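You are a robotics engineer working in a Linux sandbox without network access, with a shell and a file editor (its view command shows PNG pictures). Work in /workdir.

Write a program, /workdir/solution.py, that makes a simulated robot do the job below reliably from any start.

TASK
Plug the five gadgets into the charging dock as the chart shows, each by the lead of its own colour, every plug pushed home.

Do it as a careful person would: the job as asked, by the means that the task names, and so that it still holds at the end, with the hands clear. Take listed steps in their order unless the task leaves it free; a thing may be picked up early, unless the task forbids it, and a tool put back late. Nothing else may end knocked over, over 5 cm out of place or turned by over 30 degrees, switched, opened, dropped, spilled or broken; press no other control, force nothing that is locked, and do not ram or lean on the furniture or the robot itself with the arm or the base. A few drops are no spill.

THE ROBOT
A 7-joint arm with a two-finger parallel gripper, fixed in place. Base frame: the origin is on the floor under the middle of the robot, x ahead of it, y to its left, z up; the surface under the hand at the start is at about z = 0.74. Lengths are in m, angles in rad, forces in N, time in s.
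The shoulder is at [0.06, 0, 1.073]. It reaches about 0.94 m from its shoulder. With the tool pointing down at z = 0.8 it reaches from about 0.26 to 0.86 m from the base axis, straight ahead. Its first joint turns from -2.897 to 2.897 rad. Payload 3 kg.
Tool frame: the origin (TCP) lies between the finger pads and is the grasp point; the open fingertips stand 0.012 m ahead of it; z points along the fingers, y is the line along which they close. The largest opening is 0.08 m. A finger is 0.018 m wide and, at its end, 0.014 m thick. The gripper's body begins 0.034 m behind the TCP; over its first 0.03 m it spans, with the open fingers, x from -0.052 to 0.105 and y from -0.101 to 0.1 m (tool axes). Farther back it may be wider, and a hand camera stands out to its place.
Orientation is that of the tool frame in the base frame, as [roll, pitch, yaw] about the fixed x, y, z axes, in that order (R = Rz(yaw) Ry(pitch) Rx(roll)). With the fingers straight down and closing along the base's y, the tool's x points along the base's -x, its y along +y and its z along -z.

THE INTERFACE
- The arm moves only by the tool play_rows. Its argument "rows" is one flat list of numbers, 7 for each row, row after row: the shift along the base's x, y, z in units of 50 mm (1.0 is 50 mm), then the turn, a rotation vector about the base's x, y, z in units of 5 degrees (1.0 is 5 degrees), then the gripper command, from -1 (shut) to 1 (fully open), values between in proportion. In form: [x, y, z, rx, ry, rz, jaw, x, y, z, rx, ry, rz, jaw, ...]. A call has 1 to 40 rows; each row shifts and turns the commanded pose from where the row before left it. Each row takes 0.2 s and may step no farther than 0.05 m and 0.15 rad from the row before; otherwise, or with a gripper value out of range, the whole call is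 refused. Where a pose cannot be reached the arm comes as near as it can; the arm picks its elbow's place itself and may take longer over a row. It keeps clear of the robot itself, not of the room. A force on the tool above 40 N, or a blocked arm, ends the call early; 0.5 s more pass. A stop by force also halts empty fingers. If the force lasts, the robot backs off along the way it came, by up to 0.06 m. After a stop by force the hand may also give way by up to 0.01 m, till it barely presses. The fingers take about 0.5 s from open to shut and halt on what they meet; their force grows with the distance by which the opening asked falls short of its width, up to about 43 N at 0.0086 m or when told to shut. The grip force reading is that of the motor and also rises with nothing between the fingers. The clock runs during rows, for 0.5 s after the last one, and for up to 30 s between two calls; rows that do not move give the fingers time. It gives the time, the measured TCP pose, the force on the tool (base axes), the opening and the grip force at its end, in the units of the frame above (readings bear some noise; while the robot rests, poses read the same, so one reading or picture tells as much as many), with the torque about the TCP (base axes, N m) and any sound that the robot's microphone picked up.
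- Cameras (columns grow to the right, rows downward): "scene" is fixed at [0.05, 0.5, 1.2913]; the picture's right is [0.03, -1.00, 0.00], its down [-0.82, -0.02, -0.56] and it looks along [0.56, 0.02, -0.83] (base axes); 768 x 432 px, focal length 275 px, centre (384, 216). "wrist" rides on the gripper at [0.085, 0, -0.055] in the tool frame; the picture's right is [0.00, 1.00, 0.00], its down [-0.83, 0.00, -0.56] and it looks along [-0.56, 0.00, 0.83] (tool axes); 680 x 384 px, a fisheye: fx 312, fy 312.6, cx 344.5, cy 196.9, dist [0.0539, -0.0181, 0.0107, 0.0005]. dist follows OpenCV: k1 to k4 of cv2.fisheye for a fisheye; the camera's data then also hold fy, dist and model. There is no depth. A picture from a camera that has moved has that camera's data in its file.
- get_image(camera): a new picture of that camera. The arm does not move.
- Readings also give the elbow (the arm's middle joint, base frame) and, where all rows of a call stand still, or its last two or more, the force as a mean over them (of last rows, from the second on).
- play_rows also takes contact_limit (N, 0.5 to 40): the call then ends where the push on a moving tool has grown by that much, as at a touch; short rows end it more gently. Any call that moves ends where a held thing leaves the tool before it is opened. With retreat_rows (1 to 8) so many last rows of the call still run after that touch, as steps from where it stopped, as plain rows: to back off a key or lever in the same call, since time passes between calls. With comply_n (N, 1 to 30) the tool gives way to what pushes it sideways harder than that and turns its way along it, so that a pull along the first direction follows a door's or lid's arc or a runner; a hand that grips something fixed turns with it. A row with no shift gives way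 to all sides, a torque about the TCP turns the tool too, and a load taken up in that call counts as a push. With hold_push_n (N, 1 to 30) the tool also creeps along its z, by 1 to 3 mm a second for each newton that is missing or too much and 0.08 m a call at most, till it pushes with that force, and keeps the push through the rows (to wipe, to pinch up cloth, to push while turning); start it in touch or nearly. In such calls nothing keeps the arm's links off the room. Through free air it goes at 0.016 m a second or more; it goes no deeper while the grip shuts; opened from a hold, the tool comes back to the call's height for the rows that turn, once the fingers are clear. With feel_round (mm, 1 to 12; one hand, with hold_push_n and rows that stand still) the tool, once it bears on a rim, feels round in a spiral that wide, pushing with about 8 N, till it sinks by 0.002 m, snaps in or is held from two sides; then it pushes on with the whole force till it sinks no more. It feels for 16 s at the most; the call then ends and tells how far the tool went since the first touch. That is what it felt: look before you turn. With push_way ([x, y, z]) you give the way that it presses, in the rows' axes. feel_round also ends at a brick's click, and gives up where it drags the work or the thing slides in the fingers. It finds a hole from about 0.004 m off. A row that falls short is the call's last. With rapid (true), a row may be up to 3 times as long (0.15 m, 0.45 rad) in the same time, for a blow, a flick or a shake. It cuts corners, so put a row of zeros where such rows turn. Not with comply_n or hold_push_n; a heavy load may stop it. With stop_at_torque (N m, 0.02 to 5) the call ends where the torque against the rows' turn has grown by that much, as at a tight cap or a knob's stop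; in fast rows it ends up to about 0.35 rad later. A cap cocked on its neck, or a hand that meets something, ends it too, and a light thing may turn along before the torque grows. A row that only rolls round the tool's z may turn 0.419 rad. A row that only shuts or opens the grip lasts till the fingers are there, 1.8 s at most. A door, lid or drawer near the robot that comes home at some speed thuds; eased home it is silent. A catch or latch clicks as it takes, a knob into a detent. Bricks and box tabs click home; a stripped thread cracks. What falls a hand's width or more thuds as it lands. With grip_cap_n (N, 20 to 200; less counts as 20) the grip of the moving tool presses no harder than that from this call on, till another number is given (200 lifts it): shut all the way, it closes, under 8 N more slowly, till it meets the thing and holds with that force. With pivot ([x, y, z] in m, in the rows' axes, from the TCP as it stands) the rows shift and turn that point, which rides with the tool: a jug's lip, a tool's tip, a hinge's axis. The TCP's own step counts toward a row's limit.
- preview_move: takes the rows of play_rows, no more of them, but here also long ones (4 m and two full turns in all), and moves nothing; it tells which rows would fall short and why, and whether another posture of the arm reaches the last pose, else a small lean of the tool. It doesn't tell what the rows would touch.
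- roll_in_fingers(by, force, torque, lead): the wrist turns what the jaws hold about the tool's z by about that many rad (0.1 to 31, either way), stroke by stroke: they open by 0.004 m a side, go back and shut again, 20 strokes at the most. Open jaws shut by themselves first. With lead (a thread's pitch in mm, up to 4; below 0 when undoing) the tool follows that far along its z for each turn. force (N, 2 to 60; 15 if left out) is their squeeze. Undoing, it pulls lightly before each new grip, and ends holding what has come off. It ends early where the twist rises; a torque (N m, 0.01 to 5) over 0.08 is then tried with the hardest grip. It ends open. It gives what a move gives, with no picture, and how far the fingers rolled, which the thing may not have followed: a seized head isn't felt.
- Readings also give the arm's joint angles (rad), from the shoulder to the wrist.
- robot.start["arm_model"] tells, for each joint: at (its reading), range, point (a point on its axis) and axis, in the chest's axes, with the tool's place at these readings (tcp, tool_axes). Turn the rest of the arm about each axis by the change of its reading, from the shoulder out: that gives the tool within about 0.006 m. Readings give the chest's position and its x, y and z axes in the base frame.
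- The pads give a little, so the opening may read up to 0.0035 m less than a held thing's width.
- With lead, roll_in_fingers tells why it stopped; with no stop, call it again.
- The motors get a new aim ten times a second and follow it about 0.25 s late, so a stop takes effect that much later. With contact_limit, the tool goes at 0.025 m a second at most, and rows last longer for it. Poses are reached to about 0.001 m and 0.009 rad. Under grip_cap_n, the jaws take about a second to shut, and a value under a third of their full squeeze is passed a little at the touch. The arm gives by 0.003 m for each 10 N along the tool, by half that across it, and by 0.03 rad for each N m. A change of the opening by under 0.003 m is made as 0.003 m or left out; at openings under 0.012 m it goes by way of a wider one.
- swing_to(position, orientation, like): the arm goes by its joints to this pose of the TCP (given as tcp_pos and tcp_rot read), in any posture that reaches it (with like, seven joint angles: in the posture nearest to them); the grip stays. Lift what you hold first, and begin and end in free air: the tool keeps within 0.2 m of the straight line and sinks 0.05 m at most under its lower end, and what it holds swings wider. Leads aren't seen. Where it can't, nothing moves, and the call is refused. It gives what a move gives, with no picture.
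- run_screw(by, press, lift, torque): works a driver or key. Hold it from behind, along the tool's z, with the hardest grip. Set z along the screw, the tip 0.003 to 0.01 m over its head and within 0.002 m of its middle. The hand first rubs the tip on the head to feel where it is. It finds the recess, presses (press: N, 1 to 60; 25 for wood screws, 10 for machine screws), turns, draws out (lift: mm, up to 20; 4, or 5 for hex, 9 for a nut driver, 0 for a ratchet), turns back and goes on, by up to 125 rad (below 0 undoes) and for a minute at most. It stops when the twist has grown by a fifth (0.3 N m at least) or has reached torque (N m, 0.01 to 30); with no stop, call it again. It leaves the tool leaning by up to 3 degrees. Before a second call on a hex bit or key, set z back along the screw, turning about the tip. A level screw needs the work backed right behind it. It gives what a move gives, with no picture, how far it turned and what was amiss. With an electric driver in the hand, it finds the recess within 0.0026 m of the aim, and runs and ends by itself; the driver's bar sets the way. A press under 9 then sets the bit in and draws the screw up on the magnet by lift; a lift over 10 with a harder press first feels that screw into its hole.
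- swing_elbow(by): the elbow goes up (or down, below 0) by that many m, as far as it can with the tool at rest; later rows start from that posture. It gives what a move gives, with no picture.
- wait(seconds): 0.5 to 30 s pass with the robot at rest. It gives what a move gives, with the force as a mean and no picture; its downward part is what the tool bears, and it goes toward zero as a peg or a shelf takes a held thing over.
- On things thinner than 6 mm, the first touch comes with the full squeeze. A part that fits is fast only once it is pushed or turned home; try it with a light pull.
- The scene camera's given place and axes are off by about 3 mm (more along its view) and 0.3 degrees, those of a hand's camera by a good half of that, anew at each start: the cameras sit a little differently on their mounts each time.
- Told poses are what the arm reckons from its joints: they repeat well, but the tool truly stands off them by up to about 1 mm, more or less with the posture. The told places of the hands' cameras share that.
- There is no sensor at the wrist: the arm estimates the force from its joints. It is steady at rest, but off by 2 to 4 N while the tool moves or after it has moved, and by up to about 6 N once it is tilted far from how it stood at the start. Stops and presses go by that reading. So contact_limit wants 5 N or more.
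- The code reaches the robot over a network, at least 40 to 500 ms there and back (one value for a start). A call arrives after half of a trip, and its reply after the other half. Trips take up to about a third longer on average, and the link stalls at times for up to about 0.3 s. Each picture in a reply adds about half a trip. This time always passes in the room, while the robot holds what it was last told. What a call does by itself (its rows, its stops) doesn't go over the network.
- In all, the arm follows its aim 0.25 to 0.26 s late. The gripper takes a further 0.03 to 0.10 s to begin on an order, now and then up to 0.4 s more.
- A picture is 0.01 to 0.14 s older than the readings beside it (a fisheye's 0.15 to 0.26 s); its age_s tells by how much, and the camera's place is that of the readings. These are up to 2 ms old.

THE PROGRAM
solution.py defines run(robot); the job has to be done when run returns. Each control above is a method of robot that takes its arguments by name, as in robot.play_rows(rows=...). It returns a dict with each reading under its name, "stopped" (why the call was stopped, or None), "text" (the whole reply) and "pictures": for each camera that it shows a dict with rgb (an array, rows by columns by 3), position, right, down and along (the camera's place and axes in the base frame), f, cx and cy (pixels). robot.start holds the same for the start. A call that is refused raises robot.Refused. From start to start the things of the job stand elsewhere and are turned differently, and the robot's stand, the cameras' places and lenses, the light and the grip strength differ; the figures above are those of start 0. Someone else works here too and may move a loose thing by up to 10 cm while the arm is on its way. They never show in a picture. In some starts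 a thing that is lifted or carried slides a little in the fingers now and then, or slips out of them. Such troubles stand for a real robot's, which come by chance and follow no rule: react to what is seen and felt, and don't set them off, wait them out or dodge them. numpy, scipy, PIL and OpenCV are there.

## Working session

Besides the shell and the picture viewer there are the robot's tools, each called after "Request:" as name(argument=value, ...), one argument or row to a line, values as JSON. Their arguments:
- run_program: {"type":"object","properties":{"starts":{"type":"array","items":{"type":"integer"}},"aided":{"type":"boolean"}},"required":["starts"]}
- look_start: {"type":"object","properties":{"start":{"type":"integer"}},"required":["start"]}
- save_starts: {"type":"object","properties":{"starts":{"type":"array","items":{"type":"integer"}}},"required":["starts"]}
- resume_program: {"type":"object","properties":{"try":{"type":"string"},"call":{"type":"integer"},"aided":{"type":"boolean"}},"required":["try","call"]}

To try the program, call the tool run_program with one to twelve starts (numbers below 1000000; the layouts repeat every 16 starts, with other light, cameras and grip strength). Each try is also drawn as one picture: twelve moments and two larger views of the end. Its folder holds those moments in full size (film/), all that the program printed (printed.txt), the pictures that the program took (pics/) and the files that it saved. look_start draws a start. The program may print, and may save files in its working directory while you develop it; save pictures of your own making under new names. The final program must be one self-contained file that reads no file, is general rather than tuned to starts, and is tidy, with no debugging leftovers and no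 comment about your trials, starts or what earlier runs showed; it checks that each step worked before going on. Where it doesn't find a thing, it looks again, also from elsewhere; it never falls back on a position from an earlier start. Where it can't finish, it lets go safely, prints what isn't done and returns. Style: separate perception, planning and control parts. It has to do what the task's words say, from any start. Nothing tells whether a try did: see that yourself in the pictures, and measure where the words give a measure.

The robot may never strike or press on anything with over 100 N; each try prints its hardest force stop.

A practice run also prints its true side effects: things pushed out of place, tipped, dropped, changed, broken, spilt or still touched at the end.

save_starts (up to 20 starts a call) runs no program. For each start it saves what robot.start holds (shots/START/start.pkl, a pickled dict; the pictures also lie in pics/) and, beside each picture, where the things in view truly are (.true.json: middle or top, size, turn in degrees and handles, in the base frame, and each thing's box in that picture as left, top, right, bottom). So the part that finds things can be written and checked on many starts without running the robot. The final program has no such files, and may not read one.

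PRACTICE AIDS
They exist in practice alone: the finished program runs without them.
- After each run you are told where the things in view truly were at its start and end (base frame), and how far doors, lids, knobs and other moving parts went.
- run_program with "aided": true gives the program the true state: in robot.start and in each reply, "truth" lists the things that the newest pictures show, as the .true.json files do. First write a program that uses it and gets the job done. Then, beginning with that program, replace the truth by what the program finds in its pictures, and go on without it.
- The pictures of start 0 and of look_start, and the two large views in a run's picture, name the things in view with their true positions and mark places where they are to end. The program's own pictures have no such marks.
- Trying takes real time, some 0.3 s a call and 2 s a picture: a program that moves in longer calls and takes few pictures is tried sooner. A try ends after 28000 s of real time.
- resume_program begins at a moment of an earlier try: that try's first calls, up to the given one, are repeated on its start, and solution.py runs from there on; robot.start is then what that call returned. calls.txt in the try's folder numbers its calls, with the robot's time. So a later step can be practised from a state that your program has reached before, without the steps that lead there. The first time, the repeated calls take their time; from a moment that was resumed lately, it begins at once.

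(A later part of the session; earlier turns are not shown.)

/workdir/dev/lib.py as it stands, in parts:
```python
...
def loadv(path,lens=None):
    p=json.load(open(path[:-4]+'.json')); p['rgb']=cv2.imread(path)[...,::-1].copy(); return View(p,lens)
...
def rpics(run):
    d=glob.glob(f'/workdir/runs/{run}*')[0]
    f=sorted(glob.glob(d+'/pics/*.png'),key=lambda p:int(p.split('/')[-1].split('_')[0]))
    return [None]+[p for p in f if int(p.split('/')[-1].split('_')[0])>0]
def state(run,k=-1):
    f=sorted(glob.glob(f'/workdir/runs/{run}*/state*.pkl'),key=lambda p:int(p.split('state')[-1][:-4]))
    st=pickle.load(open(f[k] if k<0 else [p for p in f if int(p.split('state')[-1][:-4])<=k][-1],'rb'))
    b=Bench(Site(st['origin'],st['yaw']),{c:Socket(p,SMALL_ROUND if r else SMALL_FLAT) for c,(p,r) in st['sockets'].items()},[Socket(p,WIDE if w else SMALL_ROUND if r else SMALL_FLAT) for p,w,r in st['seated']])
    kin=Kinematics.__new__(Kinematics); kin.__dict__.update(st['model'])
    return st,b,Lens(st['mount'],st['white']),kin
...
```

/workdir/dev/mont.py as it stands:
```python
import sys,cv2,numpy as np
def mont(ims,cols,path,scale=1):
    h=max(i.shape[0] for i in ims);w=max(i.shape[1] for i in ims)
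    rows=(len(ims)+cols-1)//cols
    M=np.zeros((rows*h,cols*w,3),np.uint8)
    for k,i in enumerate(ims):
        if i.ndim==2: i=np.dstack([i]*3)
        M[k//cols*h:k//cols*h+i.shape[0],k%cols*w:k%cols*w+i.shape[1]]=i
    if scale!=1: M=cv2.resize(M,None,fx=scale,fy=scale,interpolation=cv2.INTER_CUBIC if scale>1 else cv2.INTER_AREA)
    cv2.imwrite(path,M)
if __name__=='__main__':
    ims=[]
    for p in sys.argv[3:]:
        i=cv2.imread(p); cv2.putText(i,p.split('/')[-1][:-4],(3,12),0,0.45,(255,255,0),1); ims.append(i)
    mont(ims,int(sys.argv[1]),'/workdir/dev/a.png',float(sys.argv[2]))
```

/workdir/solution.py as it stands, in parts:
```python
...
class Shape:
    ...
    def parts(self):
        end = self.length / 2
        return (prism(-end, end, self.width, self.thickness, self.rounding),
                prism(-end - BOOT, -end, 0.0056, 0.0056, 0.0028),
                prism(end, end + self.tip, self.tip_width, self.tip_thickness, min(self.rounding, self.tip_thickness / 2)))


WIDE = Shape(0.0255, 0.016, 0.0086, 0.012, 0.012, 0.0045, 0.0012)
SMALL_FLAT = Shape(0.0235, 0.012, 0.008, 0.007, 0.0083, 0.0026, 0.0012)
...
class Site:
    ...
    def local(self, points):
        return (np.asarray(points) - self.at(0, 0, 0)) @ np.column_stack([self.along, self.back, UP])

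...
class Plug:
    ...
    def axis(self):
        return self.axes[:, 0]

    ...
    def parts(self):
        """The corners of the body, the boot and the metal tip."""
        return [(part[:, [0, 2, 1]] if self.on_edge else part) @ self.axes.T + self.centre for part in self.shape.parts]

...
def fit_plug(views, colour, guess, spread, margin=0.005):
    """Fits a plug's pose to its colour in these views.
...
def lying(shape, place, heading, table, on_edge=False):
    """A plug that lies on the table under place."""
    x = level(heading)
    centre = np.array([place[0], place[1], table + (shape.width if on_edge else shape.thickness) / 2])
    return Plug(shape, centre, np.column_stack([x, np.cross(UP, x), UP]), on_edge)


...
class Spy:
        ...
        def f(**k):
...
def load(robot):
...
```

```bash
cd /workdir; cat src/u_job.py dev/d1.py dev/build.py dev/exp.py dev/ed.py dev/lg dev/last.py dev/lib.py
```

```text
# ======================================================================================================
# The job
# ======================================================================================================

# Places of the wrist camera (along, back, height in the dock's frame) with the hand's heading and lean.
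SURVEY_VIEWS = ((-0.15, -0.03, 0.27, -65, 0), (-0.03, -0.03, 0.24, 0, 0), (0.17, 0, 0.29, 85, 0), (0, -0.07, 0.26, 0, -28))
SPARE_SURVEY_VIEWS = ((0.1, -0.05, 0.25, 10, -10), (-0.08, -0.1, 0.26, -10, -25), (0.04, -0.12, 0.3, 0, -30), (-0.1, 0, 0.3, -30, 0))
TABLE_VIEWS = ((0.15, -0.135, 0.33, 0, 15), (-0.15, -0.135, 0.33, 0, 15))
SPARE_TABLE_VIEWS = ((-0.28, -0.04, 0.33, -40, 20), (0, -0.05, 0.33, 0, 20), (0.28, -0.04, 0.33, 40, 20))
CHECK_VIEWS = ((-0.09, -0.15, 0.2, 0, -22), (0.09, -0.15, 0.2, 0, -22))
LOOKOUTS = ((0.4, 0.4, 1.08), (0.5, 0.0, 1.08), (0.4, -0.35, 1.08))         # TCP places from which to look for the dock
TRIES = 7                                                                   # for each plug


class Job:
    """Finds out where things are, then puts in one plug after the other."""

    def __init__(self, robot):
        self.robot, self.arm = robot, Arm(robot)
        self.bench = self.chart = None
        self.tries = collections.Counter()

    def do(self):
        try:
            self.survey()
            self.plug_in_all()
        except Setback as setback:
            print("Stopped:", setback)
        self.stand_clear()
        self.report()

    # -- looking --------------------------------------------------------------------------------------

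    def look_from(self, site, along, back, height, heading, lean):
        arm = self.arm
        goal = viewpoint(site.at(along, back, height), site.heading(heading), lean)
        arm.move(raised(arm.aim, max(0.0, site.table + 0.24 - arm.aim[0][2])))
        arm.set_jaws(0.08)
        arm.move(raised(goal, max(0.0, site.table + 0.24 - goal[0][2])), goal)
        return arm.look()

    def sightings(self):
        """Pictures in which to seek the dock: those of the start, and then new ones from elsewhere."""
        arm = self.arm
        yield [View(picture) for picture in self.robot.start["pictures"].values()]
        for place in np.array(LOOKOUTS):
            arm.move(raised(arm.aim, max(0.0, place[2] - arm.aim[0][2])), (place, tool_axes(-place)))
            yield [arm.look(), View(self.robot.get_image(camera="scene")["pictures"]["scene"])]

    def go_to_the_dock(self):
        """Ends over the dock: its rough site and a view of it."""
        arm = self.arm
        for views in self.sightings():
            site, score = max((find_dock(view, (0.45, 0.2), 0.5) for view in views), key=lambda found: found[1])
            position, axes = viewpoint(site.at(0, -0.11, 0.29), site.heading(0), 0)
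            if score < DOCK_MATCH or not arm.kinematics.reaches((position, axes)):
                continue
            arm.move(raised(arm.aim, max(0.0, position[2] + 0.04 - arm.position[2])))
            arm.move((np.array([position[0], position[1], arm.aim[0][2]]), axes))
            arm.straighten()
            view = self.look_from(site, 0, -0.11, 0.29, 0, 0)
            site, score = find_dock(view, site.origin, 0.1)
            note("dock", site.origin, score)
            if score > DOCK_MATCH:
                return site, view
        raise Setback("the dock was not found")

    def survey(self):
        """Finds the dock, the gadgets' sockets and what the chart says."""
        site, view = self.go_to_the_dock()
        views = [view] + [self.look_from(site, *place) for place in SURVEY_VIEWS[:-1]]
        for place in SURVEY_VIEWS[-1:] + SPARE_SURVEY_VIEWS:
            views.append(self.look_from(site, *place))
            site, self.arm.lens, agreeing = calibrate(views, site)
            sockets = {colour: find_socket(views, site, colour) for colour in COLOURS}
            self.bench = Bench(site, {colour: socket for colour, socket in sockets.items() if socket})
            self.chart = next(filter(None, (read_chart(view, self.bench) for view in views[4:])), None)
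            note("survey", agreeing, self.chart, {c: s and np.round(site.local(s.place) * 1000, 1).tolist() for c, s in sockets.items()})
            if agreeing >= 12 and self.chart and all(sockets.values()):
                return
        if agreeing < 6 or not self.chart:
            raise Setback("the dock's slots or the chart could not be made out")

    def look_over(self, places):
        """Views from these places, beginning at the nearer end."""
        site = self.bench.site
        places = min(places, places[::-1], key=lambda way: np.linalg.norm(site.at(*way[0][:3]) - self.arm.position))
        views = [self.look_from(site, *places[0])]
        self.arm.straighten()
        return views + [self.look_from(site, *place) for place in places[1:]]

    # -- choosing -------------------------------------------------------------------------------------

    def ends(self, colour):
        """The two sockets that the lead of this colour has to join."""
        return Socket(self.bench.site.slot(self.chart[colour]), WIDE), self.bench.sockets[colour]

    def open_ends(self, colour):
        return [socket for socket in self.ends(colour) if not self.bench.is_taken(socket)]

    def leads_to_do(self):
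        """The leads still worth trying; low gadgets come first, so that the hand has room at them."""
        colours = sorted(self.bench.sockets, key=lambda colour: self.bench.sockets[colour].place[2])
        return [colour for colour in colours if self.open_ends(colour) and self.tries[colour] < TRIES]

    def next_plug(self, views):
        """The loose plug of a lead that is half done, else one of a lead that lies on top: its colour and pose, or None."""
        def extra_cost(budget, colour, shape):
            if colour not in found:
                found[colour] = find_plugs(views, self.bench, colour, [end.shape for end in self.open_ends(colour)])
            plug = found[colour].get(shape)
            if plug is None:
                return None
            return crossings_over(views, self.bench, colour, plug) if len(self.open_ends(colour)) == 2 else 0

        found, options = {}, []
        for rank, colour in enumerate(self.leads_to_do()):
            ends = self.open_ends(colour)
            for k, end in enumerate(ends):
                options.append((0.7 * self.tries[colour] + len(ends) + 0.01 * rank + k * (3 - self.tries[colour]), colour, end.shape))
        best = cheapest(sorted(options, key=lambda option: option[0]), extra_cost)
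        return best and (best[0], found[best[0]][best[1]])

    # -- doing ----------------------------------------------------------------------------------------

    def plug_in_next(self):
        views = self.look_over(TABLE_VIEWS)
        choice = self.next_plug(views)
        if choice is None:
            views += self.look_over(SPARE_TABLE_VIEWS)
            choice = self.next_plug(views)
        if choice is None:
            self.tries.update(self.leads_to_do() * 3)
            return
        colour, plug = choice
        note("next", colour, plug)
        socket, other = self.ends(colour)[::1 if plug.shape == WIDE else -1]
        anchor = other.place if self.bench.is_taken(other) else None
        try:
            Handling(self.arm, self.bench, views, colour, socket, anchor).plug_in(plug)
        except Setback:
            self.tries[colour] += 1
        else:
            self.bench.seated.append(socket)
            self.tries[colour] = 0

    def plug_in_all(self):
        while self.leads_to_do():
            self.plug_in_next()
        self.look_over(CHECK_VIEWS)

    def stand_clear(self):
        arm = self.arm
        arm.move(raised(arm.aim, max(0.0, TABLE_Z + 0.27 - arm.aim[0][2])))

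    def report(self):
        for colour in COLOURS:
            if not self.chart or colour not in self.bench.sockets:
                print(f"Not done: the {colour} lead, as its sockets were not found.")
                continue
            for end in self.open_ends(colour):
                print(f"Not done: the {'wide' if end.shape == WIDE else 'small'} {colour} plug is not in its socket.")


def run(robot):
    Job(robot).do()
import pickle,base64,traceback
np.set_printoptions(precision=1,suppress=True,linewidth=200)
DEV={'calls':0,'job':None,'truth':None,'log':open('log.txt','w'),'pic':0}
def _f(a):
    j=DEV['job']
    if isinstance(a,Plug):
        k=('W' if a.shape==WIDE else 'r' if a.shape==SMALL_ROUND else 'c' if a.shape==CORD else 's')+('E' if a.on_edge else '')
        if np.linalg.norm(a.centre)<0.1: return '%s a=%.1f yaw=%.1f hold%s tip%s m%.2f'%(k,hold_angle(a),np.degrees(a.axis[1]),a.hold*1000,a.tip*1000,a.misfit)
        s=j.bench.site; return '%s %s hd%.0f p%.0f m%.2f'%(k,s.local(a.centre)*1000,np.degrees(np.arctan2(a.axis@s.along,-a.axis@s.back)),np.degrees(a.axis[2]),a.misfit)
    if isinstance(a,np.ndarray): return str(a*1000 if np.abs(a).max()<0.2 else a)
    if isinstance(a,(float,np.floating)): return '%.1fmm'%(a*1000) if abs(a)<0.05 else '%.2f'%a
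    return str(a)
def note(*a):
    DEV['log'].write('[%d t%.0f p%d] '%(DEV['calls'],DEV.get('t',0),DEV['pic'])+' '.join(_f(x) for x in a)+'\n'); DEV['log'].flush()
    if a[0]=='JAM': DEV['job'].robot.get_image(camera='wrist')
class Spy:
    def __init__(s,r): s.r=r; s.start=r.start; s.Refused=r.Refused
    def __getattr__(s,n):
        def f(**k):
            o=getattr(s.r,n)(**k); DEV['calls']+=1; DEV['t']=o.get('time',DEV.get('t',0)); DEV['pic']+=n=='get_image'
            if n=='get_image' and o.get('truth') and DEV.get('h') and DEV['h'].grip is not None:
                h=DEV['h']; nm=('wide ' if h.grip.shape==WIDE else 'small ')+h.colour+' plug'
                for t in o['truth']:
                    if t['name']==nm: note('   truth hold~',(np.array(t['centre'])-h.arm.position)@h.arm.axes,'site',h.bench.site.local(np.array(t['centre']))*1000,'tilt',t['tilt'],'yaw',t['yaw'],'lean',tool_lean(h.arm.axes),'foot',t['foot_top_z'])
            if o.get('stopped') and not (k.get('contact_limit',99)<8): note('STOP',o['stopped'][:100],o['wrist_force'])
            if 'out of reach' in (o.get('text') or ''): note('SHORT',[l for l in o['text'].split('\n') if 'reach' in l],o['joint angles'])
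            if 'thud' in (o.get('text') or ''): note('THUD')
            return o
        return f
_hi=Handling.__init__
def _h(s,*a): _hi(s,*a); DEV['h']=s
Handling.__init__=_h
_g=Handling.give_up
def _gu(s):
    r=s.arm.robot; r.get_image(camera='wrist'); r.get_image(camera='scene'); _g(s)
Handling.give_up=_gu
def save(job):
    pickle.dump((job.bench.site.origin,job.bench.site.yaw,job.arm.lens.mount,job.arm.lens.white),open('cal.pkl','wb'))
    pickle.dump(dict(calls=DEV['calls'],origin=job.bench.site.origin,yaw=job.bench.site.yaw,mount=job.arm.lens.mount,white=job.arm.lens.white,chart=job.chart,camera=job.arm.camera,
      sockets={c:(s.place,s.shape==SMALL_ROUND) for c,s in job.bench.sockets.items()},seated=[(s.place,s.shape==WIDE,s.shape==SMALL_ROUND) for s in job.bench.seated],model=job.arm.kinematics.__dict__),open('state%d.pkl'%DEV['calls'],'wb'))
def load(robot):
    st=pickle.loads(base64.b64decode(STATE)); DEV['calls']=st['calls']
    Kinematics.__init__=lambda s,start: s.__dict__.update(st['model'])
    robot.start=robot.wait(seconds=0.5); robot.start['pictures']=robot.get_image(camera='wrist')['pictures']; job=DEV['job']=Job(robot)
    job.arm.camera=st.get('camera',job.arm.camera)
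    job.arm.lens=Lens(st['mount'],st['white']); job.chart=st['chart']; job.arm.set_jaws(job.arm.opening)
    job.bench=Bench(Site(st['origin'],st['yaw']),{c:Socket(p,SMALL_ROUND if r else SMALL_FLAT) for c,(p,r) in st['sockets'].items()},
        [Socket(p,WIDE if w else SMALL_ROUND if r else SMALL_FLAT) for p,w,r in st['seated']])
    job.survey=lambda:None
    return job
_pn=Job.plug_in_next
def _p(job):
    save(job); DEV['n']=DEV.get('n',0)+1
    if DEV['n']>NPLUGS: raise Setback('dev limit')
    _pn(job)
Job.plug_in_next=_p
def run(robot):
    robot=Spy(robot)
    job=DEV['job']=load(robot) if STATE else Job(robot)
    try: job.do()
    except Exception:
        note(traceback.format_exc()); print('CRASH',traceback.format_exc()[-300:])
    if job.bench: save(job); print('seated',len(job.bench.seated),'attempts',DEV.get('n'))
"""build.py            -> clean solution;  build.py N [state.pkl] -> with dev harness"""
import glob,sys,base64,re
src=''.join(open(f).read() for f in sorted(glob.glob('/workdir/src/[a-y]_*.py')))
if len(sys.argv)>1:
    extra=open('/workdir/dev/d1.py').read()+'NPLUGS=%s\n'%sys.argv[1]
    extra+='STATE=%r\n'%(base64.b64encode(open(glob.glob(sys.argv[2])[0],'rb').read()) if len(sys.argv)>2 else None)
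    src=src.rstrip()+'\n\n\n'+extra
else:
    src=re.sub(r'(?m)^ *note\(.*\n','',src).rstrip()+'\n'
compile(src,'solution.py','exec')
open('/workdir/solution.py','w').write(src)
"""exp.py stateglob file : harness + experiment(job) from file"""
import sys,subprocess
subprocess.run(['python3','build.py','1',sys.argv[1]],check=True)
open('/workdir/solution.py','a').write('\n'+open(sys.argv[2]).read()+'''
def run(robot):
    robot=Spy(robot); job=load(robot)
    try: experiment(job)
    except Exception: note(traceback.format_exc()); print('CRASH')
''')
def sub(f,a,b,n=1):
    f='/workdir/src/'+f; s=open(f).read(); assert s.count(a)>=1,(f,a); open(f,'w').write(s.replace(a,b) if n==0 else s.replace(a,b,n))
def between(f,a,b,new):
    f='/workdir/src/'+f; s=open(f).read(); i=s.index(a); j=s.index(b,i+1) if b else len(s); open(f,'w').write(s[:i]+new+s[j:])
#!/bin/bash
grep -v -e stroked -e "\] push" /workdir/runs/$1*/log.txt
"""last.py RUN COLS p1 p2 ...  (p = running number of get_image in the log, negative from the end)"""
import cv2,glob,numpy as np,sys
from mont import mont
run,cols,idx=sys.argv[1],int(sys.argv[2]),[int(v) for v in sys.argv[3:]]
d=glob.glob(f'/workdir/runs/{run}*')[0]
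f=sorted(glob.glob(d+'/pics/*.png'),key=lambda p:int(p.split('/')[-1].split('_')[0]))
f=[p for p in f if int(p.split('/')[-1].split('_')[0])>0]
ims=[]
for k in idx:
    p=f[k] if k<0 else f[k-1]
    i=cv2.imread(p)
    if 'scene' in p: i=cv2.resize(i[90:320,200:608],(680,384),interpolation=cv2.INTER_CUBIC)
    i=np.clip(i*min(2.5,110/i.mean()),0,255).astype(np.uint8); cv2.putText(i,'p%d'%k,(5,20),0,0.6,(0,255,255),1); ims.append(i)
mont(ims,cols,'/workdir/dev/a.png')
import sys,glob,json,pickle,cv2,numpy as np,os
from mont import mont
np.set_printoptions(precision=4,suppress=True,linewidth=200)
_src=''.join(open(f).read() for f in sorted(glob.glob('/workdir/src/[a-y]_*.py')))
open('/workdir/dev/_all.py','w').write(_src)
from _all import *
def loadv(path,lens=None):
    p=json.load(open(path[:-4]+'.json')); p['rgb']=cv2.imread(path)[...,::-1].copy(); return View(p,lens)
def pics(run,cam='wrist'): return sorted(glob.glob(glob.glob(f'/workdir/runs/{run}*')[0]+f'/pics/*_{cam}.png'),key=lambda p:int(p.split('/')[-1].split('_')[0]))
PAL={'red':(0,0,255),'green':(0,255,0),'blue':(255,60,0),'pink':(255,100,255),'yellow':(0,255,255)}
def colmap(v):
    o=np.repeat((v.light*60)[...,None],3,2)
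    for k,c in PAL.items(): m=v.colour(k)[...,None]; o=o*(1-m)+m*np.array(c)
    return o.clip(0,255).astype(np.uint8)
def bright(v): return np.ascontiguousarray((v.rgb/v.lens.white*230).clip(0,255).astype(np.uint8)[...,::-1])
def draw(im,v,plug,col=(255,255,255),k=1):
    for part in plug.parts():
        h=cv2.convexHull((v.project(part)*k*16+(k-1)*8).astype(np.int32)); cv2.polylines(im,[h],True,col,1,cv2.LINE_AA,4)
def crop(v,plug,size=0.07,out=220,im=None,plugs=None):
    c=v.project(plug.centre); s=size/2*v.focal[0]/np.linalg.norm(plug.centre-v.place); k=out/2/s
    M=np.array([[k,0,out/2-k*c[0]],[0,k,out/2-k*c[1]]]); o=cv2.warpAffine(bright(v) if im is None else im,M,(out,out),flags=cv2.INTER_CUBIC)
    for pl in ([plug] if plugs is None else plugs):
      for part in pl.parts():
        h=cv2.convexHull(((v.project(part)*k+M[:,2])*16).astype(np.int32)); cv2.polylines(o,[h],True,(255,255,255),1,cv2.LINE_AA,4)
    return o
def name(s): return 'W' if s==WIDE else 'r' if s==SMALL_ROUND else 's'
def cal(r):
    o,y,m,w=pickle.load(open(glob.glob(f'/workdir/runs/{r}')[0]+'/cal.pkl','rb'))[:4]; return Site(o,y),Lens(m,w)
DOCKS={0:(0.473,0.501,-45),1:(0.367,0.535,-45),2:(0.402,0.57,-45),3:(0.474,0.571,-45),7:(0.508,0.465,-45),9:(0.508,0.536,-45),10:(0.367,0.466,-45),13:(0.472,0.361,-45),15:(0.638,-0.08,-90)}
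def fake(k):
    x,y,a=DOCKS[k]; site=Site(np.array([x,y,0.7736]),np.radians(a))
    b=Bench(site,{c:Socket(site.at(d,0.079,h),SMALL_ROUND if c=='red' else SMALL_FLAT) for c,d,h in zip(COLOURS,[-.156,-.078,0,.078,.156],[.1126,.0926,.1078,.1057,.1197])})
    return b,Kinematics(pickle.load(open(f'/workdir/shots/{k}/start.pkl','rb')))
def fakegrip(shape,a,edge=False):
    ax=np.array([np.sin(np.radians(a)),0,np.cos(np.radians(a))]); y=np.array([0,-1.,0])
    return Plug(shape,np.array([-0.0068,0,0.0096])+HOLD_BEHIND*ax,np.column_stack([ax,y,np.cross(ax,y)]),edge)
import re
def rpics(run):
    d=glob.glob(f'/workdir/runs/{run}*')[0]
    f=sorted(glob.glob(d+'/pics/*.png'),key=lambda p:int(p.split('/')[-1].split('_')[0]))
    return [None]+[p for p in f if int(p.split('/')[-1].split('_')[0])>0]
def state(run,k=-1):
    f=sorted(glob.glob(f'/workdir/runs/{run}*/state*.pkl'),key=lambda p:int(p.split('state')[-1][:-4]))
    st=pickle.load(open(f[k] if k<0 else [p for p in f if int(p.split('state')[-1][:-4])<=k][-1],'rb'))
    b=Bench(Site(st['origin'],st['yaw']),{c:Socket(p,SMALL_ROUND if r else SMALL_FLAT) for c,(p,r) in st['sockets'].items()},[Socket(p,WIDE if w else SMALL_ROUND if r else SMALL_FLAT) for p,w,r in st['seated']])
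    kin=Kinematics.__new__(Kinematics); kin.__dict__.update(st['model'])
    return st,b,Lens(st['mount'],st['white']),kin
def toolpose(v,st):
    c0,c1=st['camera']; axes=v.told_axes.T@c1; return v.told_place-axes@c0,axes
def mkgrip(kind,a,hold):
    shape={'W':WIDE,'s':SMALL_FLAT,'r':SMALL_ROUND}[kind[0]]
    ax=np.array([np.sin(np.radians(a)),0,np.cos(np.radians(a))]); y=np.array([0,-1.,0])
    return Plug(shape,np.array(hold)/1000+HOLD_BEHIND*ax,np.column_stack([ax,y,np.cross(ax,y)]),kind.endswith('E'))
def events(run,what):
    col=None
    for l in open(glob.glob(f'/workdir/runs/{run}*')[0]+'/log.txt'):
        if m:=re.search(r'next (\w+)',l): col=m[1]
        if m:=re.match(r'\[(\d+) t\d+ p(\d+)\] (%s) (\w+) a=([-\d.]+) yaw=\S+ hold\[(.*?)\]'%what,l):
            yield int(m[1]),int(m[2]),m[3],col,mkgrip(m[4],float(m[5]),[float(x) for x in m[6].split()])
```

```bash
cd /workdir/dev; cat t24.py; cat t23.py; ls -d ../runs/03[4-9]*; cat ../runs/039*/log.txt | cut -c1-220; cat e16.py
```

```text
from lib import *
st,b,lens,kin=state('037'); f=rpics('039'); site=b.site; ims=[]
for col,wide,p0,c,ax,t in pickle.load(open(glob.glob('/workdir/runs/039*/out.pkl')[0],'rb'))[:2]:
    vs=[loadv(f[p0+i],lens) for i in range(7)]; g=lying(WIDE if wide else SMALL_FLAT,c,ax,site.table)
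    pl=fit_plug([vs[i] for i in (0,3)],col,g,(0.003,0.003,0.005,0.1,0.3,0.1))
    ims+=[crop(vs[i],pl,out=250) for i in (0,1,2,3,6)]+[crop(vs[i],pl,out=250,im=np.repeat((vs[i].cover(col)*200).astype(np.uint8)[...,None],3,2)) for i in (0,1,2,3,6)]
mont(ims,5,'a.png')
from lib import *
st,b,lens,kin=state('037'); f=rpics('039'); site=b.site
names=['over','sideL','sideR','up0','low0','low20','low46']
for col,wide,p0,c,ax,t in pickle.load(open(glob.glob('/workdir/runs/039*/out.pkl')[0],'rb')):
    vs=[loadv(f[p0+i],lens) for i in range(7)]; g=lying(WIDE if wide else SMALL_FLAT,c,ax,site.table)
    print(col,wide,'true',t['tilt'],t['centre'][2])
    for use in ([3],[4],[5]):
        pl=fit_plug([vs[i] for i in use],col,g,(0.003,0.003,0.005,0.1,0.3,0.1))
        print('  ',[names[i] for i in use],'z%.1f p%.1f roll%.1f m%.3f'%(site.local(pl.centre)[2]*1000,np.degrees(np.arcsin(pl.axis[2])),np.degrees(pl.axes[2,1]),pl.misfit))
    for i in (3,4,5):
        out=''
        for pitch in (5,0,-5,-10,-15,-20):
            h=replace(g,axes=g.axes@turn([0,-np.radians(pitch),0])); h.centre=h.centre+(site.table-np.vstack(h.parts())[:,2].min())*UP
            out+=' %d:%.3f'%(pitch,fit_plug([vs[i]],col,h,(0.004,0.003,0.0005,0.1,0.002,0.1)).misfit)
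        print('     ',names[i],out)
../runs/034_start0
../runs/035_start0
../runs/036_start0
../runs/037_start0
../runs/038_start0
../runs/039_start0
[504 t818 p11] {'name': 'wide red plug', 'centre': [0.243, 0.548, 0.748], 'size': [0.009, 0.016, 0.046], 'yaw': 127.0, 'tilt': 75, 'foot_top_z': [0.738, 0.758]}
[529 t848 p19] {'name': 'wide yellow plug', 'centre': [0.449, 0.352, 0.744], 'size': [0.009, 0.016, 0.046], 'yaw': 96.0, 'tilt': 90, 'foot_top_z': [0.74, 0.749]}
[545 t870 p23] STOP stopped in row 5: the force on the tool changed by as much as was asked; the commanded pose now lies [0.4, 2.0, 5.4]
[548 t873 p24] STOP stopped in row 6: the force on the tool changed by as much as was asked; the commanded pose now lies [2.0, 0.6, 6.7]
[554 t877 p27] {'name': 'small yellow plug', 'centre': [0.474, 0.385, 0.744], 'size': [0.008, 0.012, 0.039], 'yaw': 150.0, 'tilt': 90, 'foot_top_z': [0.74, 0.748]}
def run(robot):
    a=Arm(robot)
    def rel(tag):
        p=robot.get_image(camera='wrist')['pictures']['wrist']; print(tag,np.round(a.p*1000,1),np.round((np.array(p['position'])-a.p)@a.R*1000,2),np.round(np.array(p['position'])*1000,1))
    for k in range(4):
        a.go(a.cp+[0.01*(k%2),0.0,0.008],frame([-1,-0.3*k,0],10*k-15),quiet=True)
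        rel('moved'); a.still(1); rel('rest1'); a.take(robot.wait(seconds=0.5)); rel('wait')
```

```bash
cd /workdir; cat src/c_dock.py src/d_gadgets.py src/e_chart.py
```

```text
DOCK_MATCH = 0.57


def dock_template(step):
    """The dock from above (white top, dark slots, grey digits, dark surround) and where that holds."""
    grid = sheet(np.zeros(2), np.array([1.0, 0]), np.array([0, 1.0]), 0.108, 0.108, step)
    x, y = grid[..., 0], grid[..., 1]
    left, right, front, back = DOCK_TOP
    look = ((x > left) & (x < right) & (y > front) & (y < back)).astype(np.float32)
    for k in range(-2, 3):
        look[(abs(x - k * SLOT_PITCH) < 0.0066) & (abs(y) < 0.0028)] = 0
        look[(abs(x - k * SLOT_PITCH) < 0.005) & (abs(y - DIGIT_ROW) < 0.009)] = 0.4
    mask = (x > left - 0.009) & (x < right + 0.009) & (y > front - 0.009) & (y < back + 0.009)
    return ((look - look[mask].mean()) * mask).astype(np.float32), mask.astype(np.float32)


def find_dock(view, around, reach):
    """The best match for the dock within reach of a point: a rough Site and the match's score."""
    step = 0.002
    centre = np.array([around[0], around[1], TABLE_Z + DOCK_HEIGHT])
    grid = sheet(centre, np.array([1.0, 0, 0]), np.array([0, 1.0, 0]), reach + 0.108, reach + 0.108, step)
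    whiteness = np.log(view.sample(view.rgb, grid).min(2).astype(np.float32) + 15)
    look, mask = dock_template(step)
    half = look.shape[0] // 2

    def match(degrees):
        warp = cv2.getRotationMatrix2D((half, half), degrees, 1)
        t, m = (cv2.warpAffine(a, warp, a.shape) for a in (look, mask))
        total, squares = (cv2.matchTemplate(a, m, cv2.TM_CCORR) for a in (whiteness, whiteness ** 2))
        spread = np.maximum(squares - total ** 2 / m.sum(), 0) + 0.01 * m.sum()
        score = cv2.matchTemplate(whiteness, t, cv2.TM_CCORR) / np.sqrt(spread * (t * t).sum())
        _, best, _, (i, j) = cv2.minMaxLoc(score)
        return best, degrees, i, j

    rough = max(match(a) for a in range(-180, 180, 3))[1]
    score, degrees, i, j = max(match(rough + a) for a in np.arange(-2, 2.1, 0.5))
    return Site(grid[j + half, i + half].copy(), np.radians(degrees)), score


def find_hole(view, guess, site, size, reach):
    """A dark hole of this size in a level top near guess: its middle's pixel and a score. None if unclear."""
    step, border = 0.00025, 0.0025
    half = np.array(size) / 2 + border
    grid = sheet(guess, site.along, site.back, half[0] + reach, half[1] + reach, step)
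    if not view.shows(grid[[0, 0, -1, -1], [0, -1, 0, -1]]).all():
        return None
    offsets = sheet(np.zeros(2), np.array([1.0, 0]), np.array([0, 1.0]), half[0], half[1], step)
    look = np.clip((np.abs(offsets) - np.array(size) / 2).max(2) / 0.001 + 0.5, 0, 1).astype(np.float32)
    score = cv2.matchTemplate(view.sample(view.light, grid), look, cv2.TM_CCOEFF_NORMED)
    _, best, _, (i, j) = cv2.minMaxLoc(score)
    if best < 0.6 or not (0 < i < score.shape[1] - 1 and 0 < j < score.shape[0] - 1):
        return None
    weight = np.clip(score - 0.9 * best, 0, None)
    rows, columns = np.indices(score.shape)
    i, j = (columns * weight).sum() / weight.sum(), (rows * weight).sum() / weight.sum()
    shift = (i - (score.shape[1] - 1) / 2) * site.along - (j - (score.shape[0] - 1) / 2) * site.back
    return view.project(guess + shift * step), best


def white_of(views, site):
    """The colour of the dock's top, between its slots."""
    spots = np.array([[site.at((k + 0.5) * SLOT_PITCH, b, DOCK_HEIGHT) for k in range(-2, 2)] for b in (-0.02, -0.01, 0)])
    seen = [v.sample(v.rgb, spots)[v.shows(spots)] for v in views]
    seen = np.concatenate(seen).astype(float)
    light = seen.mean(1)
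    usable = (light > 0.6 * np.median(light)) & (seen.max(1) < 250)
    return np.median(seen[usable if usable.sum() > 5 else light > 0], 0)


def calibrate(views, site):
    """Fits the dock's frame and the wrist camera's mount to the slots in several views.

    Returns the site, the lens and the number of slot sightings that agree with them."""
    lens = Lens(white=white_of(views, site))

    def model(x):
        fitted = Lens(x[4:], lens.white)
        for view in views:
            view.use(fitted)
        return Site(x[:3], x[3]), fitted

    def errors(x):
        fitted = model(x)[0]
        seen = [view.project(fitted.slot(k)) - pixel for view, k, pixel in sightings]
        return np.concatenate(seen + [[(fitted.table - TABLE_Z) / 0.0008], x[4:7] / 0.004, x[7:] / 0.007])

    x = np.r_[site.origin, site.yaw, np.zeros(6)]
    for reach in (0.007, 0.0025):
        site = model(x)[0]
        sightings = [(view, k, hole[0]) for view in views for k in range(1, 6)
                     if (hole := find_hole(view, site.slot(k), site, WIDE.hole, reach))]
        if len(sightings) < 6:
            return site, lens, 0
        x = least_squares(errors, x, x_scale=0.001, loss="soft_l1", f_scale=0.5).x
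    agree = int((np.linalg.norm(errors(x)[:-7].reshape(-1, 2), axis=1) < 1.5).sum())
    return *model(x), agree


def find_socket(views, site, colour):
    """The socket in the top of the gadget of this colour, or None."""
    step, back = 0.001, 0.078
    best = (0.0, None)
    for height in np.arange(0.06, 0.15, 0.0015):
        grid = sheet(site.at(0, back, height), site.along, site.back, 0.2, 0.016, step)
        scores = []
        for view in views:
            paint, light = view.sample(view.colour(colour), grid), view.sample(view.light, grid)
            rim_paint, rim_light = ((135 * cv2.blur(a, (15, 9)) - 55 * cv2.blur(a, (11, 5))) / 80 for a in (paint, light))
            scores.append(rim_paint ** 2 * np.clip(1 - cv2.blur(light, (5, 3)) / (rim_light + 0.01), 0, 1))
        score = np.sqrt(np.clip(scores, 0, None)).mean(0)
        score[:7], score[-7:] = 0, 0
        if score.max() > best[0]:
            best = (score.max(), grid[np.unravel_index(score.argmax(), score.shape)])
    if best[0] < 0.3:
        return None
    found = []
    for shape in (SMALL_FLAT, SMALL_ROUND):
        seen = [(view, *hole) for view in views if (hole := find_hole(view, best[1], site, shape.hole, 0.003))]
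        if len(seen) >= 2:
            place, miss = meeting_point([s[0] for s in seen], [s[1] for s in seen])
            if miss < 0.0015:
                found.append((sum(s[2] for s in seen), Socket(place, shape)))
    return max(found, key=lambda f: f[0])[1] if found else None


def read_chart(view, bench):
    """The slot for each colour, from the order in which the chart's lines reach its drawn slots. None if unclear."""
    site = bench.site
    grid = sheet(site.at(0, 0.29, 0.13), site.along, unit(UP + 0.9 * site.back), 0.4, 0.22, 0.001)
    free = ~view.covered_by(bench.coloured_things())
    grey = np.ptp(view.rgb / view.lens.white, axis=2) < 0.25 * view.light
    paper = (view.sample((grey & free & (view.light > 0.7)).astype(np.float32), grid) > 0.5).astype(np.uint8)
    paper = cv2.morphologyEx(cv2.morphologyEx(paper, cv2.MORPH_OPEN, disc(5)), cv2.MORPH_CLOSE, disc(25))
    outlines = cv2.findContours(paper, cv2.RETR_EXTERNAL, cv2.CHAIN_APPROX_SIMPLE)[0]
    if not outlines:
        return None
    page = cv2.fillConvexPoly(np.zeros_like(paper), cv2.convexHull(max(outlines, key=cv2.contourArea)), 1)
    page, ends = cv2.erode(page, disc(21)), {}
    for colour in COLOURS:
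        ink = view.colour(colour) * free
        if colour == "pink":                    # the blurred edge of a red line looks pink
            ink = ink * (cv2.dilate(view.colour("red"), disc(5)) < 0.3)
        count, labels, stats, _ = cv2.connectedComponentsWithStats((view.sample(ink, grid) > 0.3) * page)
        rows, columns = np.nonzero(np.isin(labels, [k for k in range(1, count) if stats[k, cv2.CC_STAT_AREA] > 35]))
        if len(rows) == 0:
            return None
        ends[colour] = np.array([columns[rows > rows.max() - 4].mean(), rows.max()])
    order = sorted(ends, key=lambda colour: ends[colour][0])
    steps = np.diff([ends[colour] for colour in order], axis=0)
    if np.linalg.norm(np.diff(steps, axis=0), axis=1).max() > 0.3 * steps[:, 0].mean():
        return None
    return {colour: number + 1 for number, colour in enumerate(order)}
```

```bash
cd /workdir/dev; cat > t25.py <<'E'
from lib import *
st,b,lens,kin=state('037'); f=rpics('039'); site=b.site
names=['over','sideL','sideR','up0','low0','low20','low46']
for col,wide,p0,c,ax,t in pickle.load(open(glob.glob('/workdir/runs/039*/out.pkl')[0],'rb')):
    vs=[loadv(f[p0+i],lens) for i in range(7)]; g=lying(WIDE if wide else SMALL_FLAT,c,ax,site.table)
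    print(col,wide,'true',t['tilt'],t['centre'][2])
    for use in ([3],[4],[5],[0,3],[0,4],[3,4],[0,3,6],[4,6],[4,5,6],[0,3,4]):
        pl=fit_plug([vs[i] for i in use],col,g,(0.003,0.003,0.005,0.1,0.3,0.1))
        print('  ',[names[i] for i in use],site.local(pl.centre)*1000,'low%.1f p%.1f roll%.1f m%.3f'%((np.vstack(pl.parts())[:,2].min()-site.table)*1000,np.degrees(np.arcsin(pl.axis[2])),np.degrees(pl.axes[2,1]),pl.misfit))
E
python3 t25.py; tail -40 ../solution.py
```

```text
red True true 75 0.748
   ['up0'] [-198.6413 -129.6058    5.7366] low-3.5 p-16.6 roll-0.1 m0.010
   ['low0'] [-198.1772 -129.8103    6.6547] low-1.5 p-13.8 roll-0.0 m0.013
   ['low20'] [-197.4344 -129.7466    7.2204] low-2.0 p-16.6 roll-0.2 m0.014
   ['over', 'up0'] [-197.5331 -129.7758    7.1399] low-1.3 p-14.5 roll-0.6 m0.024
   ['over', 'low0'] [-197.4555 -129.8792    7.1782] low-0.5 p-12.7 roll-0.9 m0.025
   ['up0', 'low0'] [-197.8746 -129.7574    6.8184] low-1.6 p-14.5 roll-0.4 m0.014
   ['over', 'up0', 'low46'] [-197.2087 -129.8131    7.5108] low-0.3 p-12.9 roll-0.6 m0.030
   ['low0', 'low46'] [-197.1304 -129.8758    7.3717] low-0.0 p-11.8 roll-1.3 m0.028
   ['low0', 'low20', 'low46'] [-197.1218 -129.8517    7.444 ] low-0.1 p-12.4 roll-0.7 m0.025
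   ['over', 'up0', 'low0'] [-197.5359 -129.8134    7.1685] low-1.0 p-13.9 roll-0.8 m0.022
yellow True true 90 0.744
   ['up0'] [  89.8345 -121.2095    3.83  ] low-0.5 p-0.2 roll-0.0 m0.057
   ['low0'] [  91.6305 -120.4863    2.099 ] low-2.3 p0.4 roll-0.1 m0.122
   ['low20'] [  90.1088 -121.2957    3.7398] low-1.3 p-3.2 roll0.3 m0.056
   ['over', 'up0'] [  89.8674 -121.341     3.9215] low-0.5 p-0.4 roll-0.4 m0.052
   ['over', 'low0'] [  89.8973 -121.5228    3.8805] low-0.7 p1.2 roll-0.4 m0.090
   ['up0', 'low0'] [  90.0537 -121.145     3.5438] low-0.9 p0.6 roll0.2 m0.094
   ['over', 'up0', 'low46'] [  90.0386 -121.2964    3.9858] low-0.7 p-1.7 roll-0.2 m0.049
   ['low0', 'low46'] [  90.0719 -121.3056    4.0744] low-0.4 p-0.6 roll0.7 m0.090
   ['low0', 'low20', 'low46'] [  90.0627 -121.3177    4.0199] low-0.7 p-1.2 roll1.0 m0.080
   ['over', 'up0', 'low0'] [  89.8661 -121.3427    3.8279] low-0.6 p0.6 roll-0.0 m0.079
yellow False true 90 0.744
   ['up0'] [ 81.2508 -81.5166   4.047 ] low-0.3 p-1.5 roll0.3 m0.075
   ['low0'] [ 81.2366 -81.6141   3.8665] low-0.5 p-1.6 roll-0.4 m0.081
   ['low20'] [ 81.4181 -81.2837   3.9196] low-0.8 p-3.5 roll0.2 m0.071
   ['over', 'up0'] [ 82.1989 -81.3805   2.9492] low-1.7 p-3.2 roll-0.2 m0.070
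   ['over', 'low0'] [ 82.2192 -81.4382   2.9988] low-1.8 p-3.7 roll-0.6 m0.073
   ['up0', 'low0'] [ 81.0028 -81.6164   4.2451] low-0.1 p-1.4 roll-0.1 m0.078
   ['over', 'up0', 'low46'] [ 81.6626 -81.4498   3.9924] low-0.7 p-3.3 roll0.3 m0.070
   ['low0', 'low46'] [ 81.4668 -81.4917   4.0315] low-0.7 p-3.4 roll0.2 m0.072
   ['low0', 'low20', 'low46'] [ 81.4802 -81.4079   3.9433] low-0.8 p-3.5 roll-0.0 m0.073
   ['over', 'up0', 'low0'] [ 82.1157 -81.4135   3.0584] low-1.6 p-3.4 roll-0.2 m0.075
_pn=Job.plug_in_next
def _p(job):
    save(job); DEV['n']=DEV.get('n',0)+1
    if DEV['n']>NPLUGS: raise Setback('dev limit')
    _pn(job)
Job.plug_in_next=_p
def run(robot):
    robot=Spy(robot)
    job=DEV['job']=load(robot) if STATE else Job(robot)
    try: job.do()
    except Exception:
        note(traceback.format_exc()); print('CRASH',traceback.format_exc()[-300:])
    if job.bench: save(job); print('seated',len(job.bench.seated),'attempts',DEV.get('n'))
NPLUGS=1
STATE=b'gASV6AcAAAAAAAB9lCiMBWNhbGxzlE3XAYwGb3JpZ2lulIwWbnVtcHkuX2NvcmUubXVsdGlhcnJheZSMDF9yZWNvbnN0cnVjdJSTlIwFbnVtcHmUjAduZGFycmF5lJOUSwCFlEMBYpSHlFKUKEsBSwOFlGgGjAVkdHlwZZSTlIwCZjiUiYiHlFKUKEsDjAE8lE5OTkr/////Sv////9LAHSUYolDGCZwhsn7PN4/nMD2QEoJ4D8vLQBFAMHoP5R0lGKMA3lhd5RoA4wGc2NhbGFylJOUaA+MAmY4lImIh5RSlChLA2gTTk5OSv////9K/////0sAdJRiQwjaZnQERSXpv5SGlFKUjAVtb3VudJRoBWgISwCFlGgKh5RSlChLAUsGhZRoEolDMNO4sVIoqSu/DwggzCz79r7yh2lIANZdv/0iSe+/elg/SriE13U3X78UOCDY/zhbv5R0lGKMBXdoaXRllGgFaAhLAIWUaAqHlFKUKEsBSwOFlGgSiUMYAAAAAADAaEAAAAAAAKBpQAAAAAAA4GpAlHSUYowFY2hhcnSUfZQojAVncmVlbpRLAYwDcmVklEsCjARibHVllEsDjAZ5ZWxsb3eUSwSMBHBpbmuUSwV1jAZjYW1lcmGUaAVoCEsAhZRoCoeUUpQoSwFLA4WUaA+MAmY4lImIh5RSlChLA2gTTk5OSv////9K/////0sAdJRiiUMYkau8ef7ntT+QO0BWiOI+P2xZX+scHKy/lHSUYmgFaAhLAIWUaAqHlFKUKEsBSwNLA4aUaD2JQ0hYbHgek1RCP0u10KT//+8/im6/MktxJb+nbrgdm3rqv4oD3vC8UDg/CA8ZGO734b9jT0/E7ffhvy4ZfDEBdT0/tROyQZt66j+UdJRihpSMB3NvY2tldHOUfZQoaDJoBWgISwCFlGgKh5RSlChLAUsDhZRoEolDGCLZ1am7v9o/Zhs6wJZd5T+gjFKFCEnrP5R0lGKIhpRoMWgFaAhLAIWUaAqHlFKUKEsBSwOFlGgSiUMYVJ8xC3pG3j+azh6io5fjP5FnHaBNpeo/lHSUYomGlGgzaAVoCEsAhZRoCoeUUpQoSwFLA4WUaBKJQxgMHJTfAOjgP8Gx0nhV0+E/Ompla6Qg6z+UdJRiiYaUaDVoBWgISwCFlGgKh5RSlChLAUsDhZRoEolDGFM5ixE7rOI/ZaxSLvIO4D9V6T4NUQ/rP5R0lGKJhpRoNGgFaAhLAIWUaAqHlFKUKEsBSwOFlGgSiUMYTDb8xvZu5D8+IAowt5bcPy0R1lwZg+s/lHSUYomGlHWMBnNlYXRlZJRdlChoBWgISwCFlGgKh5RSlChLAUsDhZRoEolDGLjqZO6AKds/uWK9n1iT4T8vLQBFAMHoP5R0lGKIiYeUaFOJiYeUaAVoCEsA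hZRoCoeUUpQoSwFLA4WUaBKJQxgmcIbJ+zzeP5zA9kBKCeA/Ly0ARQDB6D+UdJRiiImHlGhaiYmHlGgFaAhLAIWUaAqHlFKUKEsBSwOFlGgSiUMYyvpTUjuo4D/+PGDEd/7cPy8tAEUAweg/lHSUYoiJh5RoYYmJh5RljAVtb2RlbJR9lCiMBHJlc3SUaAVoCEsAhZRoCoeUUpQoSwFLB4WUaBKJQzgr2bERiNfqP8r9DkWBPqG/ukkMAiuHhj/Bc+/hkuMBQMe6uI0G8DY/c2N6whIP7j9vgQTFjzHrP5R0lGKMBmxpbWl0c5RoBWgISwCFlGgKh5RSlChLAUsHSwKGlGgSiUNw2UKQgxLmBsDZQpCDEuYGQIWZtn9lpfu/hZm2f2Wl+z/ZQpCDEuYGwNlCkIMS5gZA5bM8D+7Ouj/PoKF/gksIQNlCkIMS5gbA2UKQgxLmBkCuu3mqQ27iv+cAwRw9/ghAA30iT5IuDcCvCP63kp0AQJR0lGKMBGF4ZXOUaAVoCEsAhZRoCoeUUpQoSwFLB0sDhpRoEolDqAAAAAAAAAAAAAAAAAAAAAAAAAAAAADwPxBsVp4fzOe/Evu0ccJk5T8AAAAAAAAAAHUhHt7xJZe/qWSUutKymb8Jl3NnU/vvP3TjRzelCOi/xDC00K0g5T+LZpUDxjY6v8yhuDoGD+E/1d8OQsVk4z9dVTkcOOTiv010N3YeB+i/2uEFcmoi5T8AAAAAAAAAAAAAAAAAAAAAAAAAAAAAAAAAAAAAAADwv5R0lGKMBnBvaW50c5RoBWgISwCFlGgKh5RSlChLAUsHSwOGlGgSiUOouB6F61G4rj9U5BBxcyrpvkATYcPTK/E/uB6F61G4rj9U5BBxcyrpvkATYcPTK/E/APXRb4AVqz9AniMTbDOAv9NNYhBYOfY/3vGBeLh4uz9tvvg/E6OrPzAqqRPQRPY/mHNCS8sG1j87IvhCdbHUPzC7Jw8LtfM/mHNCS8sG1j87IvhCdbHUPzC7Jw8LtfM/59MZzuu+2T962qcEQOzYP636XG3F/vE/lHSUYowDdGNwlGgFaAhLAIWUaAqHlFKUKEsBSwOFlGgSiUMY59MZzuu+2T962qcEQOzYPxNhw9MrZfA/lHSUYowEdG9vbJRoBWgISwCFlGgKh5RSlChLAUsDSwOGlGgSiUNIjzhD9f//779iMlUwKqkzPwAAAAAAAAAAYjJVMCqpMz+POEP1///vPwAAAAAAAAAAAAAAAAAAAAAAAAAAAAAAAAAAAAAAAPC/lHSUYnV1Lg=='

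def experiment(job):
    arm=job.arm; views=job.look_over(TABLE_VIEWS); out=[]
    for colour,shape in (('red',WIDE),('yellow',WIDE),('yellow',SMALL_FLAT)):
        plug=find_plugs(views,job.bench,colour,[e.shape for e in job.ends(colour)])[shape]
        h=Handling(arm,job.bench,views,colour,job.ends(colour)[0],None); DEV['h']=None
        low=lambda lean: fingers_at(plug.hold,plug.axis,lean,h.table+0.002)
        h.go_over(raised(low(46),0.02),0.05); p0=DEV['pic']+1
        over=raised(low(46),0.06)
        for s in (0,0.07,-0.07):
            arm.move((over[0]+s*over[1][:,1]+abs(s)*0.3*UP,over[1])); v=arm.look()
            if s==0: plug=refit_lying([v],job.bench,colour,plug)
        arm.move(over); arm.move(raised(low(0),0.04)); arm.look(); arm.set_jaws(0.03)
        for lean in (0,20):
            arm.move(low(lean),step=0.005,contact_limit=8); arm.look()
        arm.move(raised(low(46),0.012),step=0.005,contact_limit=8); arm.look()
        o=job.robot.get_image(camera='wrist'); t=[t for t in o['truth'] if t['name']==('wide ' if shape==WIDE else 'small ')+colour+' plug'][0]
        out.append((colour,shape==WIDE,p0,plug.centre,plug.axis,t)); note(t)
        arm.move(raised(arm.aim,0.08))
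    pickle.dump(out,open('out.pkl','wb'))

def run(robot):
    robot=Spy(robot); job=load(robot)
    try: experiment(job)
    except Exception: note(traceback.format_exc()); print('CRASH')
```

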